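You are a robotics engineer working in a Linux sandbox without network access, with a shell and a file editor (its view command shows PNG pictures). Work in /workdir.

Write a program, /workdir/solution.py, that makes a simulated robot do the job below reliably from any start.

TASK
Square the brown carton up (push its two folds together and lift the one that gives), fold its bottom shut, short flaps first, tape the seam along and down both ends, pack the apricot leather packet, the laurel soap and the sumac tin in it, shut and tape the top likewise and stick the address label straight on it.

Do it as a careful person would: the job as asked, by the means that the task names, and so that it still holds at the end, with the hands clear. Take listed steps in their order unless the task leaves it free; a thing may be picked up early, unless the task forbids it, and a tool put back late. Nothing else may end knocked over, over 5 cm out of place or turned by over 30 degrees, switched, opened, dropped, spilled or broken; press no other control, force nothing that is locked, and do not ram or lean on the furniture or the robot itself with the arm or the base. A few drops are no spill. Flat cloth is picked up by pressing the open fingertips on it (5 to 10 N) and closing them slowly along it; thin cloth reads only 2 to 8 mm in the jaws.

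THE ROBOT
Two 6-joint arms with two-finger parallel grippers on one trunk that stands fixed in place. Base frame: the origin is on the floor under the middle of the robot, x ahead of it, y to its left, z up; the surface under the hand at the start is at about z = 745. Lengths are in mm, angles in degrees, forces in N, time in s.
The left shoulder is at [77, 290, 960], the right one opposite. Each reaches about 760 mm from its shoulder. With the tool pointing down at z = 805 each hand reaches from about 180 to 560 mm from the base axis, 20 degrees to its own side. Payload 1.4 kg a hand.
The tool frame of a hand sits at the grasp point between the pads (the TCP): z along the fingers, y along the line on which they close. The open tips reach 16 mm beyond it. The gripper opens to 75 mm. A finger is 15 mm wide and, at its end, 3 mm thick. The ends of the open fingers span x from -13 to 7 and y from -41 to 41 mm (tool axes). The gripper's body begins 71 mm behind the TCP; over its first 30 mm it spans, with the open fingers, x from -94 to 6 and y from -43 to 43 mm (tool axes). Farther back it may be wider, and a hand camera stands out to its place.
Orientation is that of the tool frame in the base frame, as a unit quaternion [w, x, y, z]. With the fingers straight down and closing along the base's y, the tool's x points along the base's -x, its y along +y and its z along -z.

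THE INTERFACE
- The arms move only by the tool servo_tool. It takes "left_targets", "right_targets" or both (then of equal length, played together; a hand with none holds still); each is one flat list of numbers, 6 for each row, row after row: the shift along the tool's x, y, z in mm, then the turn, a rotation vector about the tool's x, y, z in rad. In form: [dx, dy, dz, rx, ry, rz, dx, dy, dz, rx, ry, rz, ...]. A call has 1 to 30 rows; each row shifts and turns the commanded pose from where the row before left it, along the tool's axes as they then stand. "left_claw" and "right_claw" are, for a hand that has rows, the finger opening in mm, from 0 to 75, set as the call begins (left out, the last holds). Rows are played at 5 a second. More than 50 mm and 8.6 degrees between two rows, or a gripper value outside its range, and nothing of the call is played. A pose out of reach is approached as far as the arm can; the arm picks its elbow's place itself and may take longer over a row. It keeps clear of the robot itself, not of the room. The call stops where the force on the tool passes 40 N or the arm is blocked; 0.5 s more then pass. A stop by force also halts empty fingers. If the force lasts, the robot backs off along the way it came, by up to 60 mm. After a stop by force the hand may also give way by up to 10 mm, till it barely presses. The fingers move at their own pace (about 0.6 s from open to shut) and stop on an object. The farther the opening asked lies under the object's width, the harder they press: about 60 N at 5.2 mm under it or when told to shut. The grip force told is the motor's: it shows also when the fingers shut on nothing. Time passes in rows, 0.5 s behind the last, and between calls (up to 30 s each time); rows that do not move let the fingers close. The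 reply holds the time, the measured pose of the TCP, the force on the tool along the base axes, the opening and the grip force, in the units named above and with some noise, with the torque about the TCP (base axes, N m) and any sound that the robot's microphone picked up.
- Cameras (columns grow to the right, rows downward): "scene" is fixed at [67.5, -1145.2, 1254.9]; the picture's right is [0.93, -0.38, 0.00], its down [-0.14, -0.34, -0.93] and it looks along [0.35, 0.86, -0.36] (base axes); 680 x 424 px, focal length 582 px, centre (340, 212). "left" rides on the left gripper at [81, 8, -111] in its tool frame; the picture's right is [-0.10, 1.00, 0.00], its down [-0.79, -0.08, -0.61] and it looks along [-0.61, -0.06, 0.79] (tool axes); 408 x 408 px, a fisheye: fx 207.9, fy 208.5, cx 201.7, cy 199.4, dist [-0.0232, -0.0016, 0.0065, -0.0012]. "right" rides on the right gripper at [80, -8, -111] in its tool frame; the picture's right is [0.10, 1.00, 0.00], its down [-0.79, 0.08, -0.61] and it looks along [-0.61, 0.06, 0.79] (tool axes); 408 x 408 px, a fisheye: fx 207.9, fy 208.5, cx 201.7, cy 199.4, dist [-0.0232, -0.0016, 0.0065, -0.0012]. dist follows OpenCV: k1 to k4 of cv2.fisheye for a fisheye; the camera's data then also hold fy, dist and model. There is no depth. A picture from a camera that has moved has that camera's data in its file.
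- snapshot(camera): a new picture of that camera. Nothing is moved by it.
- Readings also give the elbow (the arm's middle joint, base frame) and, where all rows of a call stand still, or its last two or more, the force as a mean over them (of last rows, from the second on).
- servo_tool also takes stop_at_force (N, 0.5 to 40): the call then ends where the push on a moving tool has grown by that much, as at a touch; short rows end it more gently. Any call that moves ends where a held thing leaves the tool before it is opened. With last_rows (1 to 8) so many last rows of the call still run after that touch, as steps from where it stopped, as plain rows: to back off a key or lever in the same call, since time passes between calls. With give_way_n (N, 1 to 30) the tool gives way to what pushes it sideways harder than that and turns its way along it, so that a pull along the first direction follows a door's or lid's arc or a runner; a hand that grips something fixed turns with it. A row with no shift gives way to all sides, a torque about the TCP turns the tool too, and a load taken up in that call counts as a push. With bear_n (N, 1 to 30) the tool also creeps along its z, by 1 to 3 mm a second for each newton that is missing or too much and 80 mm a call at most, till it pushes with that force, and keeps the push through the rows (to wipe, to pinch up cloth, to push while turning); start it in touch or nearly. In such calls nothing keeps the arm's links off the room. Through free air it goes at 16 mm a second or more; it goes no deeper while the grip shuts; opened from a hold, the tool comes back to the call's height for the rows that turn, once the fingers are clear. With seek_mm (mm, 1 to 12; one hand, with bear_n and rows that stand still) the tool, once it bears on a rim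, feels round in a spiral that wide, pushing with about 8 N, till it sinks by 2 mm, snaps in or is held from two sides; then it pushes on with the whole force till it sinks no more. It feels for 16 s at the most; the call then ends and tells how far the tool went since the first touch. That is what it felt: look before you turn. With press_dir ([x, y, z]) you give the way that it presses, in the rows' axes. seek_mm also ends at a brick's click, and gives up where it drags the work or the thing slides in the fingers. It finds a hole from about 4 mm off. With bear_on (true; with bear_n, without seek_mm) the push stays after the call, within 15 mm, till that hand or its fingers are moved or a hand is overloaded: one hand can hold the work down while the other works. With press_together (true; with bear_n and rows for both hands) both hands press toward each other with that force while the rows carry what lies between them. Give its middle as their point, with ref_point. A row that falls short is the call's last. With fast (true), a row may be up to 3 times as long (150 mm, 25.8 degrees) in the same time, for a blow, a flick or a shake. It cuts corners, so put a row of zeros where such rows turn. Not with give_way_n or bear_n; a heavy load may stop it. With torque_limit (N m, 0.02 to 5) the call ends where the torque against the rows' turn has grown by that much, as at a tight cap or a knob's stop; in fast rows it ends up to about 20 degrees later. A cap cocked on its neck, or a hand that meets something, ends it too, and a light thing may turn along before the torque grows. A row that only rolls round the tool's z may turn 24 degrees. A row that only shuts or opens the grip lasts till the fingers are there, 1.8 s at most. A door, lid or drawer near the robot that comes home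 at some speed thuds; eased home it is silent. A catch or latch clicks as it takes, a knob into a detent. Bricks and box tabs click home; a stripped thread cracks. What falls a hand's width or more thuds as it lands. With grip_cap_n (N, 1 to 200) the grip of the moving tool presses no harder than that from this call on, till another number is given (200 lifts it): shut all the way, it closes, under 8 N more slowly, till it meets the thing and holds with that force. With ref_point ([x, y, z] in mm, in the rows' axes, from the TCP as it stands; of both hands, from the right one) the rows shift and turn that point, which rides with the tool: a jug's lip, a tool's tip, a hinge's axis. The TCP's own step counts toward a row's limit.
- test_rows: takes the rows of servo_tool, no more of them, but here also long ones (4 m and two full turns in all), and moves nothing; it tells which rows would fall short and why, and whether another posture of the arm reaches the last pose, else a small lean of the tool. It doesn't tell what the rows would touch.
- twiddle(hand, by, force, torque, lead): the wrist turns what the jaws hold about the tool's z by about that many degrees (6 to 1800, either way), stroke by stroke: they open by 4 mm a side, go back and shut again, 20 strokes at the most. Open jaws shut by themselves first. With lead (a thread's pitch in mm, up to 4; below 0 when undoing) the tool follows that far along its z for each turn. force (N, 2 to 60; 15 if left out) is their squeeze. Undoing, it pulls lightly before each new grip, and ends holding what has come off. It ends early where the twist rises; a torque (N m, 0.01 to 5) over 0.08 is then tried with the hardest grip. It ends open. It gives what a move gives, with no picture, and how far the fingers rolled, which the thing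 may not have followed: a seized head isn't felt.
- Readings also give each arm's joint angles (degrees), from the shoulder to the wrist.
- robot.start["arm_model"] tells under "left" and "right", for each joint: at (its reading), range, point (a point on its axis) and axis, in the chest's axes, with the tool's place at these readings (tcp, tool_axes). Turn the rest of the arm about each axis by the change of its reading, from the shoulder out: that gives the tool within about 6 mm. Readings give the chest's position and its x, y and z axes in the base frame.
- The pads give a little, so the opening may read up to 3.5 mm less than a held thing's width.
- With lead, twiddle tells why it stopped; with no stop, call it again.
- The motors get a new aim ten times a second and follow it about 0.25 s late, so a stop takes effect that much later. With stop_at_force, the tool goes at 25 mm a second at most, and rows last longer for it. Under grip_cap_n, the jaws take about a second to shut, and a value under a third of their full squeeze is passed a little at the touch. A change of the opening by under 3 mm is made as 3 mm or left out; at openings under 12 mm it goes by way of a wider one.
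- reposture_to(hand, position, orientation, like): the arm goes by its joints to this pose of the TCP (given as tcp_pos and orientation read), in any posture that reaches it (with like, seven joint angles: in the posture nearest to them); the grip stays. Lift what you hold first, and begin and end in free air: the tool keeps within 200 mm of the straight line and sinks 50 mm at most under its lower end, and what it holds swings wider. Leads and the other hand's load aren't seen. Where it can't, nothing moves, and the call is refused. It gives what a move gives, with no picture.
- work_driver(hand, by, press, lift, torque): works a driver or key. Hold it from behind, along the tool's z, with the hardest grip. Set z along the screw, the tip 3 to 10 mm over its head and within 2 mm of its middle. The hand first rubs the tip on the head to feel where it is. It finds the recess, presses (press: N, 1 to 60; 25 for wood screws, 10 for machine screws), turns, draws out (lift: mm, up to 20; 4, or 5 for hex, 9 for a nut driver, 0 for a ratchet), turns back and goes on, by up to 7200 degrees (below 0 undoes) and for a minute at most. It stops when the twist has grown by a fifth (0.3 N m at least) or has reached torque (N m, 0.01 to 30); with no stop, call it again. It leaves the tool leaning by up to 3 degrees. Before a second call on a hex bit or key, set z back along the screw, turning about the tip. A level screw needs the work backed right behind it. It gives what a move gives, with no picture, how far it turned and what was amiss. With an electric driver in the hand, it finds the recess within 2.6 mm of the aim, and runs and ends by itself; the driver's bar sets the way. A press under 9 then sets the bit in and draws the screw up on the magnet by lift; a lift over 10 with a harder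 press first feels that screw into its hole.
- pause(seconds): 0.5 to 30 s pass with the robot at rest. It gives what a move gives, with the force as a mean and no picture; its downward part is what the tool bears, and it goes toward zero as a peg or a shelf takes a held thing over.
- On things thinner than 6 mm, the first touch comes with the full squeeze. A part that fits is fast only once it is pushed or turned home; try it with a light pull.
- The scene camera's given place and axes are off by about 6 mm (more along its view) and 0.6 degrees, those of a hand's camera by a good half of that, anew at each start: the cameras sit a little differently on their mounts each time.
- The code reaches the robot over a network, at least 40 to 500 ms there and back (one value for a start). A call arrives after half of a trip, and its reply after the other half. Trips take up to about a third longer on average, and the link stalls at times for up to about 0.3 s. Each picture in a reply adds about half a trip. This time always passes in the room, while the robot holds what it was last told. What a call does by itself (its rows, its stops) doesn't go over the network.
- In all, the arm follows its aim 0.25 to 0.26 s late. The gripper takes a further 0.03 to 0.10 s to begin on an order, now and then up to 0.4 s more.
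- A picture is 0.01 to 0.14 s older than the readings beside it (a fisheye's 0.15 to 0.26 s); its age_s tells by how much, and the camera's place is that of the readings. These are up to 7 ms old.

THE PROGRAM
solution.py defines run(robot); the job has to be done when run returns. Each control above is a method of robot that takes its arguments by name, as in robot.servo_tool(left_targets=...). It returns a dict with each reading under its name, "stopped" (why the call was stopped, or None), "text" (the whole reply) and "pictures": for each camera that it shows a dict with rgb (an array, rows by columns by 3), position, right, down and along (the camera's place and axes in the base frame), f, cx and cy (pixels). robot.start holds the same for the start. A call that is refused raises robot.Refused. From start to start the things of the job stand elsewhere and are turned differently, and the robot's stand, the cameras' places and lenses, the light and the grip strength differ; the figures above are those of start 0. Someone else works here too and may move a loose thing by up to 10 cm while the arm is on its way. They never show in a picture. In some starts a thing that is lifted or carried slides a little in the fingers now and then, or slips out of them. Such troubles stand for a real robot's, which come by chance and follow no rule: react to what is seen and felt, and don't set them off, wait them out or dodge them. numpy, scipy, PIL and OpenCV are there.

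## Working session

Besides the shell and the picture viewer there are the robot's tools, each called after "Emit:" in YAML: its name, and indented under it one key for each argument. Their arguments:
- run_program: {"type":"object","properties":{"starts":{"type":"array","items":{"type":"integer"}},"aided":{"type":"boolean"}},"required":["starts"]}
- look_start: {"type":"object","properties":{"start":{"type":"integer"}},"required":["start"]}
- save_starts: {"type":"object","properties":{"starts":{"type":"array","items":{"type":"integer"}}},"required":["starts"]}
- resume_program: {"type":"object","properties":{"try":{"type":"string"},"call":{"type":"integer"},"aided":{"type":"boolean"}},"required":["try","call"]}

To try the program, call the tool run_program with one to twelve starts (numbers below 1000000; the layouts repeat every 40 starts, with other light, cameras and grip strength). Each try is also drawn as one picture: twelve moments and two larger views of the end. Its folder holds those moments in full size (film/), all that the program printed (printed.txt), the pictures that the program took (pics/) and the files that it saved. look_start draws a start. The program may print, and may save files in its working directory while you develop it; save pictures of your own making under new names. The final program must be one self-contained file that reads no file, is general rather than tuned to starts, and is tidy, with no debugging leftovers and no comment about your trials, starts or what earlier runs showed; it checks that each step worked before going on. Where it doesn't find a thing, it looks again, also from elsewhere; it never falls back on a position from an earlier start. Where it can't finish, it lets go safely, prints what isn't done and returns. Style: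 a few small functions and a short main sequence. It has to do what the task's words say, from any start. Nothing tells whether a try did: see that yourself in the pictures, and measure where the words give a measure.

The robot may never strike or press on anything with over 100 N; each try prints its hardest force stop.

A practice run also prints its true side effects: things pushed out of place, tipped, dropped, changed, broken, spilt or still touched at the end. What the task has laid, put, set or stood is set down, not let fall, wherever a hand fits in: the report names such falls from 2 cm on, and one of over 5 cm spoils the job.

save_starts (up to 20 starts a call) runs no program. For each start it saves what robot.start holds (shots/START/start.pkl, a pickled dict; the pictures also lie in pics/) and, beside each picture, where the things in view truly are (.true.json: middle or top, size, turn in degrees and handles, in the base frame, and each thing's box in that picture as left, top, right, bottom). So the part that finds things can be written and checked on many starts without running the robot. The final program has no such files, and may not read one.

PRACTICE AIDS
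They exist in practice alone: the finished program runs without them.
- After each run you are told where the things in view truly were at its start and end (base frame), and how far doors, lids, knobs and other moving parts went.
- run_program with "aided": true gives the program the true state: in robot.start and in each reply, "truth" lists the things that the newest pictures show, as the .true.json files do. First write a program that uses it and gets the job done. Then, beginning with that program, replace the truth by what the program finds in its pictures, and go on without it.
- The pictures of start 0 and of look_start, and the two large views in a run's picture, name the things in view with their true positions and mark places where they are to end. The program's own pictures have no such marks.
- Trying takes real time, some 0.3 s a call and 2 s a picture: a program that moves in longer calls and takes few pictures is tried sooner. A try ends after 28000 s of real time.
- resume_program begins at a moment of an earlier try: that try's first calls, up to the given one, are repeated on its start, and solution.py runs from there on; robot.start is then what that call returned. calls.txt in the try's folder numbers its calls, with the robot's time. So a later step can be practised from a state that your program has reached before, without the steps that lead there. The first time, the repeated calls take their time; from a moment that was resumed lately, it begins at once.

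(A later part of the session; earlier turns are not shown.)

```bash
cd /workdir; ls; ls src dev | head -100; wc -l src/*
```

```text
dev
pics
runs
shots
solution.py
src
start0
v
dev:
ba0.py
ba1.py
ba2.py
ba3.py
ba4.py
ba5.py
ba6.py
base.py
cam.py
devkit.py
dry.py
e1.py
e10.py
e11.py
e12.py
e13.py
e14.py
e15.py
e16.py
e17.py
e18.py
e19.py
e2.py
e20.py
e21.py
e22.py
e23.py
e24.py
e25.py
e26.py
e27.py
e3.py
e4.py
e5.py
e6.py
e7.py
e8.py
e9.py
fit0.py
fit1.py
fit2.py
fr.py
gen1.py
go.sh
k.py
k1.py
kin.py
kp.py
ly.py
mk.sh
ov.py
ov2.py
rig0.py
s1.py
s2.py
s3.py
s4.py
t1.py
t10.py
t11.py
t2.py
t3.py
t4.py
t5.py
t6.py
t7.py
t8.py
t9.py
tri.py
tri2.py
util.py

src:
a_core.py
c_vision.py
d_survey.py
e_carton.py
f_square.py
  565 src/a_core.py
  178 src/c_vision.py
   60 src/d_survey.py
   44 src/e_carton.py
  164 src/f_square.py
 1011 total
```

```bash
cd /workdir; cat src/a_core.py
```

```text
"""Erects a flat carton, tapes its bottom, packs it, tapes its top and labels it."""
import itertools
import re

import cv2
import numpy as np
from scipy.optimize import least_squares
from scipy.spatial.transform import Rotation

SIDES = ("left", "right")
TABLE = 745.0
UP = np.array([0.0, 0.0, 1.0])
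DOWN = np.diag([-1.0, 1.0, -1.0])


class Trouble(Exception):
    """A step did not work and could not be put right."""


# ---------------------------------------------------------------- geometry

def unit(v):
    v = np.asarray(v, float)
    return v / np.linalg.norm(v)


def turn(axis, degrees):
    return cv2.Rodrigues(unit(axis) * np.radians(degrees))[0]


def rx(degrees):
    return turn([1, 0, 0], degrees)


def ry(degrees):
    return turn([0, 1, 0], degrees)


def rz(degrees):
    return turn([0, 0, 1], degrees)


def pose(p=(0, 0, 0), R=np.eye(3)):
    T = np.eye(4)
    T[:3, :3], T[:3, 3] = R, p
    return T


def inv(T):
    return pose(-T[:3, :3].T @ T[:3, 3], T[:3, :3].T)


def at(T, points):
    return np.asarray(points, float) @ T[:3, :3].T + T[:3, 3]


def shifted(T, by):
    return pose(T[:3, 3] + by, T[:3, :3])


def rotvec(R):
    return Rotation.from_matrix(R).as_rotvec()


def nudged(T, x):
    """T turned by x[:3] (degrees) and shifted by x[3:], both in its own axes."""
    return T @ pose(x[3:6], cv2.Rodrigues(np.radians(x[:3]))[0])


def blend(A, B, s):
    spin = cv2.Rodrigues(s * rotvec(A[:3, :3].T @ B[:3, :3]))[0]
    return pose(A[:3, 3] + s * (B[:3, 3] - A[:3, 3]), A[:3, :3] @ spin)


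def gap(A, B):
    """Distance (mm) and angle (degrees) between two poses."""
    return np.linalg.norm(A[:3, 3] - B[:3, 3]), np.degrees(np.linalg.norm(rotvec(A[:3, :3].T @ B[:3, :3])))


def axes(z, x):
    """The rotation with this z axis, and its x axis as near to x as can be."""
    z = unit(z)
    x = unit(np.asarray(x, float) - z * np.dot(z, x))
    return np.column_stack([x, np.cross(z, x), z])


def heading(v):
    return np.degrees(np.arctan2(v[1], v[0]))


def wrap(degrees, period=360):
    return (degrees + period / 2) % period - period / 2


def block(T, *size):
    """An obstacle: the pose of its middle and its half sizes."""
    return T, np.array(size) / 2


def hand(bearing, tilt, roll=0):
    """A hand that points down, is rolled, and is then tilted to point toward the bearing."""
    return rz(bearing) @ ry(-tilt) @ rz(roll) @ DOWN


def tip(p, R, x=-1.0, y=0.0):
    """The pose of a hand whose fingertips are at p."""
    return pose(np.asarray(p, float) - R @ [x, y, 16], R)


def back(T, distance):
    return T @ pose([0, 0, -distance])


def other(side):
    return SIDES[side == "left"]


# ---------------------------------------------------------------- arms

class Arm:
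    """Kinematics of one arm, with the difference between its motors and its links."""

    JOINTS = [0, 1, 3, 4, 5, 6]
    FLEX = np.array([0, 0.055, 0.055, 0.27, 0.44, 0])  # degrees per N m
    PLAY = np.array([0, 0, 0, 0.09, 0.08, 0])
    LAG = np.array([0.12, 0.04, 0.02, 0.02, 0.04, 0.05])  # of the links behind the motors
    GIVE = np.degrees(1 / np.array([80, 80, 80, 10, 10, 10]))  # of the motors, in degrees per N m
    DRAG = np.array([0.12, 0.4, 0.25, 0.25, 0.25, 0.18])  # by how many degrees friction holds each joint back
    FINGER = [(-1, 0, 10, 6), (-6, 1, -4, 10), (-10, 2, -22, 13), (-30, 3, -24, 11), (-15, 8, -46, 18),
              (-50, 4, -46, 15)]

    def __init__(self, start, side):
        model = start["arm_model"][side]
        self.side = side
        self.zero, self.range, self.point, self.axis = (
            np.array(model[key], float)[self.JOINTS] for key in ("at", "range", "point", "axis"))
        self.axis /= np.linalg.norm(self.axis, axis=1, keepdims=True)
        self.twist = np.zeros((6, 4, 4))
        self.twist[:, :3, :3] = np.cross(np.eye(3), self.axis[:, None])
        self.twist[:, :3, 3] = np.cross(self.point, self.axis)
        self.tool = pose(model["tcp"], axes(model["tool_axes"][2], model["tool_axes"][0]))
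        self.chest = pose(start["chest position"], axes(start["chest axes"][2], start["chest axes"][0]))
        self.offset = np.zeros(6)
        self.mount = np.zeros(6)
        self.rise = 0.0
        self.tint = np.zeros(3)
        self.carry()
        self.reread(start)

    def carry(self, weight=0.0, centre=(0, 0, 0), contact=(0, 0, 0), load=()):
        """Tells what the hand holds: its weight, and in the tool's axes its centre, pushing point and spheres."""
        self.weight, self.centre, self.contact, self.load = weight, centre, contact, list(load)

    def chain(self, q):
        """The tool's pose, and a point and the direction of every joint's axis; q may hold many postures."""
        angles = np.radians(q - self.zero)[..., None, None]
        links = np.eye(4) + np.sin(angles) * self.twist + (1 - np.cos(angles)) * (self.twist @ self.twist)
        frames = [self.chest @ links[..., 0, :, :]]
        for i in range(1, 6):
            frames.append(frames[-1] @ links[..., i, :, :])
        frames = np.stack(frames, -3)
        points = (frames[..., :3, :3] @ self.point[..., None])[..., 0] + frames[..., :3, 3]
        return frames[..., 5, :, :] @ self.tool, points, (frames[..., :3, :3] @ self.axis[..., None])[..., 0]

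    def balls(self, q):
        """Centres and radii of spheres that cover the hand, what it holds and the arm."""
        F, p, dirs = self.chain(np.atleast_2d(q))
        hand = [(81, 8 if self.side == "left" else -8, -111, 23), (35, 0, -118, 10)]
        hand += [(-44, 0, z, 32) for z in (-100, -130, -166)]
        hand += [(x, y, -72, 24) for x in (-18, -45, -73) for y in (-21, 21)]
        hand += [(x, k * (self.width / 2 + y), z, r) for k in (-1, 1) for x, y, z, r in self.FINGER]
        hand = np.array(hand + self.load)
        centres = [hand[:, :3] @ F[:, :3, :3].transpose(0, 2, 1) + F[:, None, :3, 3], p[:, 4:5] + 10 * dirs[:, 4:5],
                   np.linspace(p[:, 3], p[:, 2], 7, axis=1), np.linspace(p[:, 2], p[:, 1], 6, axis=1)[:, :4]]
        return np.concatenate(centres, 1), np.r_[hand[:, 3], 36, 38, [35] * 6, [43] * 4]

    def fk(self, q):
        return self.chain(q)[0]

    def limits(self):
        return (self.range + self.offset[:, None] + [2.5, -2.5]).T

    def ik(self, T, q):
        """Joint angles for the pose, starting from q, and by how much they miss it."""
        low, high = self.limits()
        for _ in range(40):
            F, points, dirs = self.chain(q)
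            miss = np.r_[T[:3, 3] - F[:3, 3], 200 * cv2.Rodrigues(T[:3, :3] @ F[:3, :3].T)[0].ravel()]
            if np.linalg.norm(miss) < 0.1:
                break
            J = np.vstack([np.cross(dirs, F[:3, 3] - points).T, 200 * dirs.T])
            step = np.degrees(np.linalg.solve(J.T @ J + 20 * np.eye(6), J.T @ miss))
            q, before = np.clip(q + step * min(1, 25 / np.abs(step).max()), low, high), q
            if np.abs(q - before).max() < 0.003:
                break
        return q, np.linalg.norm(miss)

    def sag(self, q):
        """How far the links bend under their own weight, in degrees at each joint."""
        F, p, dirs = self.chain(q)
        centres = np.array([(p[1] + p[2]) / 2, (p[2] + p[3]) / 2, p[4], p[5], at(F, [-44, 0, -100])])
        weights = np.outer([1.5, 1.0, 0.45, 0.4, 0.6], -9.81e-3 * UP)
        torque = np.array([np.cross(centres[max(j - 1, 0):] - p[j], weights[max(j - 1, 0):]).sum(0) @ dirs[j]
                           for j in range(6)])
        return self.FLEX * torque + self.PLAY * np.tanh(torque / 0.08)

    def read(self, reply):
        w, x, y, z = reply[self.side + "_orientation"]
        self.told = pose(reply[self.side + "_tcp_pos"] + self.rise * UP, Rotation.from_quat([x, y, z, w]).as_matrix())
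        self.motors = np.array(reply[self.side + "_joint angles"], float)[self.JOINTS]
        self.force = np.array(reply.get(self.side + "_mean force", reply[self.side + "_wrist_force"]), float)
        self.width = reply[self.side + "_grip_width"]

    def reread(self, reply):
        """Takes the measured pose as the commanded one, as the robot does after a stop."""
        self.read(reply)
        self.sent, self.aim, self.push, self.sense = self.told, self.motors, np.zeros(3), np.zeros(6)
        self.rebase()

    def lift(self, by):
        """Raises the frame in which true poses are told."""
        self.rise += by
        self.chest, self.told, self.sent = (shifted(T, by * UP) for T in (self.chest, self.told, self.sent))
        self.rebase()

    def rebase(self):
        self.q = self.links() + self.offset
        self.goal = self.true()

    def strain(self):
        """The torque that each motor gives beyond the arm's own weight and friction."""
        return (self.aim - self.motors - self.sense * self.DRAG) / self.GIVE

    def links(self):
        return self.motors + self.sag(self.motors) - self.FLEX * self.strain() - self.LAG * self.sense

    def true(self):
        """Where the tool really is."""
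        return self.fk(self.links() + self.offset) @ inv(self.fk(self.motors)) @ self.told

    def felt(self):
        """The force that the hand exerts, from how far its motors lag."""
        F, points, dirs = self.chain(self.links() + self.offset)
        torque = self.strain() - np.cross(dirs, at(F, self.centre) - points) @ (self.weight * UP) / 1000
        trust = self.GIVE / self.DRAG
        levers = np.cross(dirs, at(F, self.contact) - points) / 1000
        return np.linalg.lstsq(levers * trust[:, None], torque * trust, rcond=None)[0]

    def bearing(self, p):
        """The direction in which a place lies from this arm's shoulder."""
        return heading(np.asarray(p)[:2] - self.point[0, :2])

    def aim_for(self, row):
        """The motors' aim for a row: the links' angles, the tool's push and the way each joint is turning."""
        q, push, sense = np.split(row, [6, 9])
        F, points, dirs = self.chain(q)
        torque = sum(np.cross(dirs, at(F, point) - points) @ force / 1000
                     for point, force in ((self.contact, push), (self.centre, self.weight * UP)))
        return q - self.offset - self.sag(q) + torque * (self.GIVE + self.FLEX) + sense * (self.DRAG + self.LAG)

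    def order(self, row):
        return self.fk(self.aim_for(row))

    def row(self):
        return np.r_[self.q, self.push, self.sense]


class Robot:
    """Moves the hands through true poses."""

    def __init__(self, robot):
        self.robot = robot
        self.arm = {side: Arm(robot.start, side) for side in SIDES}
        self.reply = robot.start
        self.known = {}
        self.room = {"table": [block(pose([600, 0, TABLE - 100]), 1000, 2000, 200)],
                     "trunk": [block(pose([0, 0, 785]), 330, 1000, 200)]}

    def spaces(self, points, without=()):
        """The distance of each point from the nearest thing in the room."""
        T, half = map(np.array, zip(*[b for name, parts in self.room.items() if name not in without for b in parts]))
        out = np.abs((points.reshape(-1, 3) - T[:, None, :3, 3]) @ T[:, :3, :3]) - half[:, None]
        apart = np.linalg.norm(np.maximum(out, 0), axis=-1) + np.minimum(out.max(-1), 0)
        return apart.min(0).reshape(points.shape[:-1])

    def clearance(self, side, q, without=()):
        """For each posture, the least room between this arm and the things or the other arm."""
        centres, radii = self.arm[side].balls(q)
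        room = (self.spaces(centres, without) - radii).min(1)
        if other(side) not in without:
            arm = self.arm[other(side)]
            others, widths = arm.balls(arm.q)
            apart = np.linalg.norm(centres[:, :, None] - others[0], axis=-1) - radii[:, None] - widths
            room = np.minimum(room, apart.min((1, 2)) - 10)
        return room

    def ease(self, side, poses, without=()):
        """How well the hand gets through the poses: its least room in mm, less where joints near their limits."""
        arm = self.arm[side]
        try:
            rows = [self.posture(side, poses[0])]
        except Trouble:
            return -999
        for T in poses[1:]:
            q, miss = arm.ik(T, rows[-1])
            if miss > 3:
                return -999
            rows.append(q)
        low, high = arm.limits()
        return min(self.clearance(side, np.array(rows), without).min(), 3 * np.minimum(rows - low, high - rows).min())

    def choose(self, side, ways, without=(), enough=20, least=0):
        """The first of the ways (lists of poses) that has room enough, else the one with the most."""
        best = (least, None)
        for way in ways:
            best = max(best, (self.ease(side, way, without), way), key=lambda pair: pair[0])
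            if best[0] >= enough:
                break
        if best[1] is None:
            raise Trouble(f"the {side} hand has no room to work")
        return best[1]

    def route(self, side, end, margin=22):
        """Postures that lead the arm to the end posture, clear of everything."""
        arm, rng = self.arm[side], np.random.default_rng(0)
        s = np.linspace(0, 1, 41)
        ends = self.clearance(side, np.array([arm.q, end])) - 1
        need = np.minimum(margin, np.minimum(ends[0] + 60 * s, ends[1] + 60 * (1 - s)))
        waves = np.sin(np.outer(s, [1, 2, 3]) * np.pi)
        best, bends = (np.inf, None, None), np.zeros((3, 6))
        for n in range(1500):
            trial = bends + min(n, 1) * rng.normal(0, rng.choice([2, 6, 16]), (3, 6)) / [[1], [2], [3]]
            way = np.clip(np.linspace(arm.q, end, 41) + waves @ trial, *arm.limits())
            lack = np.maximum(need - self.clearance(side, way), 0)
            cost = lack.sum() + 0.3 * np.linalg.norm(np.diff(way, axis=0), axis=1).sum()
            if cost < best[0]:
                best, bends = (cost, lack.max(), way), trial
            if best[1] < 1 or best[1] < 5 and n > 200:
                break
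        if best[1] > margin / 2:
            raise Trouble(f"the {side} hand finds no free way to {arm.fk(end)[:3, 3].round()}")
        count = int(np.abs(np.diff(best[2], axis=0)).max() * 40 / 7) + 2
        return [np.array([np.interp(t, s, joint) for joint in best[2].T]) for t in np.linspace(0, 1, count)[1:]]

    def go(self, side, to, claw=None, hold=0):
        """Brings one hand through free air to a pose or a posture."""
        if claw is not None and abs(claw - self.arm[side].width) > 3:
            self.grip(side, claw, 3)
        way = self.route(side, self.posture(side, to) if np.ndim(to) == 2 else np.array(to, float))
        if not self.play({side: way + way[-1:] * hold}, {}):
            raise Trouble(f"the {side} hand was stopped on its way")

    def move(self, left=None, right=None, speed=150, spin=38, hold=0, **options):
        """Moves along straight lines through the poses; tells whether it got to the end."""
        ways = {s: w if isinstance(w, list) else [w] for s, w in zip(SIDES, (left, right)) if w is not None}
        now = {s: self.arm[s].goal for s in ways}
        rows = {s: [] for s in ways}
        for i in range(max(map(len, ways.values()))):
            to = {s: w[min(i, len(w) - 1)] for s, w in ways.items()}
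            n = int(np.ceil(max(5 * max(np.divide(gap(now[s], to[s]), (speed, spin))) for s in ways) - 0.01)) or 1
            for s in ways:
                rows[s] += [blend(now[s], to[s], (k + 1) / n) for k in range(n)]
            now = to
        return self.play({s: self.solve(s, r + r[-1:] * hold) for s, r in rows.items()}, options)

    def solve(self, side, poses):
        arm, rows = self.arm[side], []
        q = arm.q
        for T in poses:
            q, miss = arm.ik(T, q)
            if miss > 12:
                raise Trouble(f"the {side} hand cannot reach {T[:3, 3].round()}")
            rows.append(q)
        return rows

    def swing(self, left=None, right=None, hold=0, **options):
        """Moves through free air by the joints, to poses or to joint angles."""
        ends = {s: self.posture(s, w) if np.ndim(w) == 2 else np.array(w, float)
                for s, w in zip(SIDES, (left, right)) if w is not None}
        n = int(max(np.abs(q - self.arm[s].q).max() for s, q in ends.items()) / 8) + 1
        return self.play({s: list(np.linspace(self.arm[s].q, q, n + 1)[1:]) + [q] * hold for s, q in ends.items()},
                         options)

    def posture(self, side, T):
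        arm = self.arm[side]
        for seed in (arm.q, *([20, 10, 90, 50, 90, roll] for roll in (0.0, 90.0, -90.0))):
            q, miss = arm.ik(T, np.array(seed))
            if miss < 3:
                return q
        raise Trouble(f"the {side} hand cannot reach {T[:3, 3].round()}")

    def play(self, rows, options):
        """Sends rows of joint angles, split into steps and calls that the servo accepts."""
        steps = {s: [] for s in rows}
        last = {s: (self.arm[s].row(), self.arm[s].sent) for s in rows}
        for s, angles in rows.items():
            arm = self.arm[s]
            pushes = np.linspace(arm.push, options.pop(s + "_push", arm.push), len(angles) + 1)
            senses = [arm.sense]
            for step in np.diff([arm.q, *angles], axis=0):
                senses.append(np.clip(senses[-1] + step / 0.12, -1, 1))
            rows[s] = np.hstack([angles, pushes[1:], senses[1:]])
        for row in zip(*rows.values()):
            ends = {s: (r, self.arm[s].order(r)) for s, r in zip(rows, row)}
            n = int(max(max(np.divide(gap(last[s][1], ends[s][1]), (46, 8))) for s in rows)) + 1
            for s in rows:
                between = np.linspace(last[s][0], ends[s][0], n + 1)[1:-1]
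                steps[s] += [(r, self.arm[s].order(r)) for r in between] + [ends[s]]
            last = ends
        count = len(next(iter(steps.values())))
        return all(self.send({s: steps[s][first:first + 30] for s in rows}, options) for first in range(0, count, 30))

    def send(self, steps, options):
        call = dict(options)
        for side, part in steps.items():
            poses = [self.arm[side].sent] + [T for _, T in part]
            call[side + "_targets"] = [float(v) for A, B in zip(poses, poses[1:]) for D in [inv(A) @ B]
                                       for v in (*D[:3, 3], *rotvec(D[:3, :3]))]
        self.reply = reply = self.robot.servo_tool(**call)
        short = re.findall(r"(\w+) hand out of reach[^\n]*?\(row (\d+):[^\n]*?short by ([\d.]+) mm", reply["text"])
        for side, arm in self.arm.items():
            arm.read(reply)
            if reply["stopped"]:
                arm.reread(reply)
            elif side in steps:
                k = int(short[0][1]) - 1 if short else len(steps[side]) - 1
                before = steps[side][k - 1] if k else (arm.row(), arm.sent)
                row, T = steps[side][k]
                lost = sum(float(mm) for hand, _, mm in short if hand == side) / (gap(before[1], T)[0] + 1e-6)
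                row, arm.sent = row + min(lost, 1) * (before[0] - row), blend(T, before[1], min(lost, 1))
                arm.q, arm.push, arm.sense = np.split(row, [6, 9])
                arm.goal, arm.aim = arm.fk(arm.q), arm.aim_for(row)
        return not (reply["stopped"] or short)

    def grip(self, side, width, rows=4, **options):
        self.move(**{side: self.arm[side].goal, side + "_claw": float(width)}, hold=rows - 1, **options)
        return self.arm[side].width

    def settle(self, side, T, within=1.5):
        """Moves to the pose in free air and makes up for the joints' friction."""
        arm = self.arm[side]
        self.move(**{side: T})
        for _ in range(2):
            off, tilt = gap(arm.true(), T)
            if off > within or tilt > 1:
                self.move(**{side: arm.goal @ inv(arm.true()) @ T})

    def look(self, name):
        picture = self.robot.snapshot(camera=name)["pictures"][name]
        return View(picture, self.arm.get(name), self.arm.values())


# ---------------------------------------------------------------- cameras

class View:
    """A picture with its camera; a hand's camera follows the arm's calibration."""

    def __init__(self, picture, arm, arms):
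        self.rgb = np.ascontiguousarray(picture["rgb"])
        self.f = np.array([picture["f"], picture.get("fy", picture["f"])])
        self.c = np.array([picture["cx"], picture["cy"]])
        self.k = np.r_[picture["dist"][::-1], 1] if picture.get("model") == "fisheye" else None
        self.T = pose(picture["position"], axes(picture["along"], picture["right"]))
        self.arm, self.balls = arm, [a.balls(a.links() + a.offset) for a in arms if a is not arm]
        if arm:
            self.q, self.opening = arm.links(), arm.width
            self.on_tool = inv(arm.fk(arm.motors)) @ shifted(self.T, arm.rise * UP)
            self.place()

    def place(self):
        self.hand = self.arm.fk(self.q + self.arm.offset)
        self.T = nudged(self.hand @ self.on_tool, self.arm.mount)

    def pixels(self, points):
        X = (np.asarray(points, float) - self.T[:3, 3]) @ self.T[:3, :3]
        if self.k is None:
            return X[..., :2] / np.maximum(X[..., 2:], 1e-3) * self.f + self.c
        r = np.linalg.norm(X[..., :2], axis=-1, keepdims=True) + 1e-9
        angle = np.minimum(np.arctan2(r, X[..., 2:]), 1.5)
        return X[..., :2] / r * angle * np.polyval(self.k, angle ** 2) * self.f + self.c

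    def bearings(self, uv):
        """Unit rays in the camera's own axes."""
        m = (np.asarray(uv, float) - self.c) / self.f
        r = np.linalg.norm(m, axis=-1, keepdims=True) + 1e-9
        angle = np.arctan(r) if self.k is None else r
        for _ in range(0 if self.k is None else 5):
            angle = r / np.polyval(self.k, angle ** 2)
        return np.concatenate([m / r * np.sin(angle), np.cos(angle)], -1)

    def on_level(self, uv, z):
        ray = self.bearings(uv) @ self.T[:3, :3].T
        return self.T[:3, 3] + ray * (z - self.T[2, 3]) / np.minimum(ray[..., 2:], -1e-3)

    def clear(self):
        """1 where the picture shows the room rather than the hand or the lens's rim."""
        mask = np.ones(self.rgb.shape[:2], np.uint8)
        for centres, radii in self.balls:
            far = np.linalg.norm(centres[0] - self.T[:3, 3], axis=1)
            for uv, r in zip(self.pixels(centres[0]), 1.1 * self.f[0] * radii / far):
                cv2.circle(mask, np.clip(uv, -999, 1999).astype(int).tolist(), int(r) + 1, 0, -1)
        if self.arm:
            rows, cols = np.indices(mask.shape)
            mask[np.hypot(cols - self.c[0], rows - self.c[1]) > 212] = 0
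            y = self.opening / 2
            parts = [[(x, s * w, z) for x, z, thick in ((9, 18, 6), (-15, 18, 6), (10, -66, 34), (-96, -66, 30))
                      for w in (y - 3, y + thick)] for s in (-1, 1)]
            parts.append([(x, w, z) for x in (12, -96) for w in (-48, 48) for z in (-60, -100)])
            parts.append([(x, w, z) for x in (-6, -80) for w in (-34, 34) for z in (-90, -200)])
            for corners in map(np.array, parts):
                cloud = np.linspace(corners[:, None], corners[None], 5).reshape(-1, 3)
                cv2.fillConvexPoly(mask, cv2.convexHull(self.pixels(at(self.hand, cloud)).astype(np.int32)), 0)
        return mask


# ---------------------------------------------------------------- calibration

def matched_rays(views):
    """Features seen in two views: the views' indices and the ray in each."""
    sift, found = cv2.SIFT_create(contrastThreshold=0.012, enable_precise_upscale=True), []
    for view in views:
        mask = cv2.erode(view.clear(), np.ones((9, 9), np.uint8))
        keys, d = sift.detectAndCompute(cv2.cvtColor(view.rgb, cv2.COLOR_RGB2GRAY), mask)
        small = np.array([key.size < 9 for key in keys])
        found.append((view.bearings([key.pt for key in keys])[small], np.sqrt(d / d.sum(1, keepdims=True))[small]))
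    out = []
    for i, (a, da) in enumerate(found):
        for j, (b, db) in enumerate(found[:i]):
            dist = np.sqrt(np.maximum(2 - 2 * da @ db.T, 0))
            k, two = dist.argmin(1), np.partition(dist, 1, axis=1)[:, :2]
            normal = np.cross(unit(views[j].T[:3, 3] - views[i].T[:3, 3]), a @ views[i].T[:3, :3].T)
            good = (two[:, 0] < 0.75 * two[:, 1]) & (dist.argmin(0)[k] == np.arange(len(k)))
            good &= np.abs((normal * (b[k] @ views[j].T[:3, :3].T)).sum(1)) < 0.25
            out += [(i, j, a[m], b[k[m]]) for m in np.flatnonzero(good)]
    return [np.array(column) for column in zip(*out)]


def calibrate(arms, views):
    """Fits the joints' offsets and the cameras' mounts so that the views agree with each other."""
    i, j, a, b = matched_rays(views)
    spread = np.tile([0.6, 0.3, 0.4, 1.5, 1.5, 4, 0.3, 0.3, 0.3, 3, 3, 6], 2)

    def misfit(x):
        for arm, values in zip(arms, (x * spread).reshape(2, 2, 6)):
            arm.offset, arm.mount = values
        for view in views:
            view.place()
        T = np.array([view.T for view in views])
        ra, rb = np.einsum("nij,nj->ni", T[i, :3, :3], a), np.einsum("nij,nj->ni", T[j, :3, :3], b)
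        na, nb = (np.cross(T[j, :3, 3] - T[i, :3, 3], r) for r in (ra, rb))
        return 208 * (na * rb).sum(1) / np.sqrt((na ** 2).sum(1) + (nb ** 2).sum(1))

    x = np.zeros(24)
    for scale in (12, 6, 3, 2, 1, 1, 0.6, 0.6, 0.6):
        r = misfit(x)
        J = np.column_stack([(misfit(x + 1e-3 * e) - r) / 1e-3 for e in np.eye(24)])
        step = np.zeros(24)
        for _ in range(6):
            w = 1 / (1 + ((r + J @ step) / scale) ** 2) / (3 * scale) ** 2
            step = -np.linalg.solve(J.T * w @ J + np.eye(24), J.T * w @ r + x)
        x += step
    agreeing = np.count_nonzero(np.abs(misfit(x)) < 1)
    for arm in arms:
        arm.rebase()
    return agreeing
```

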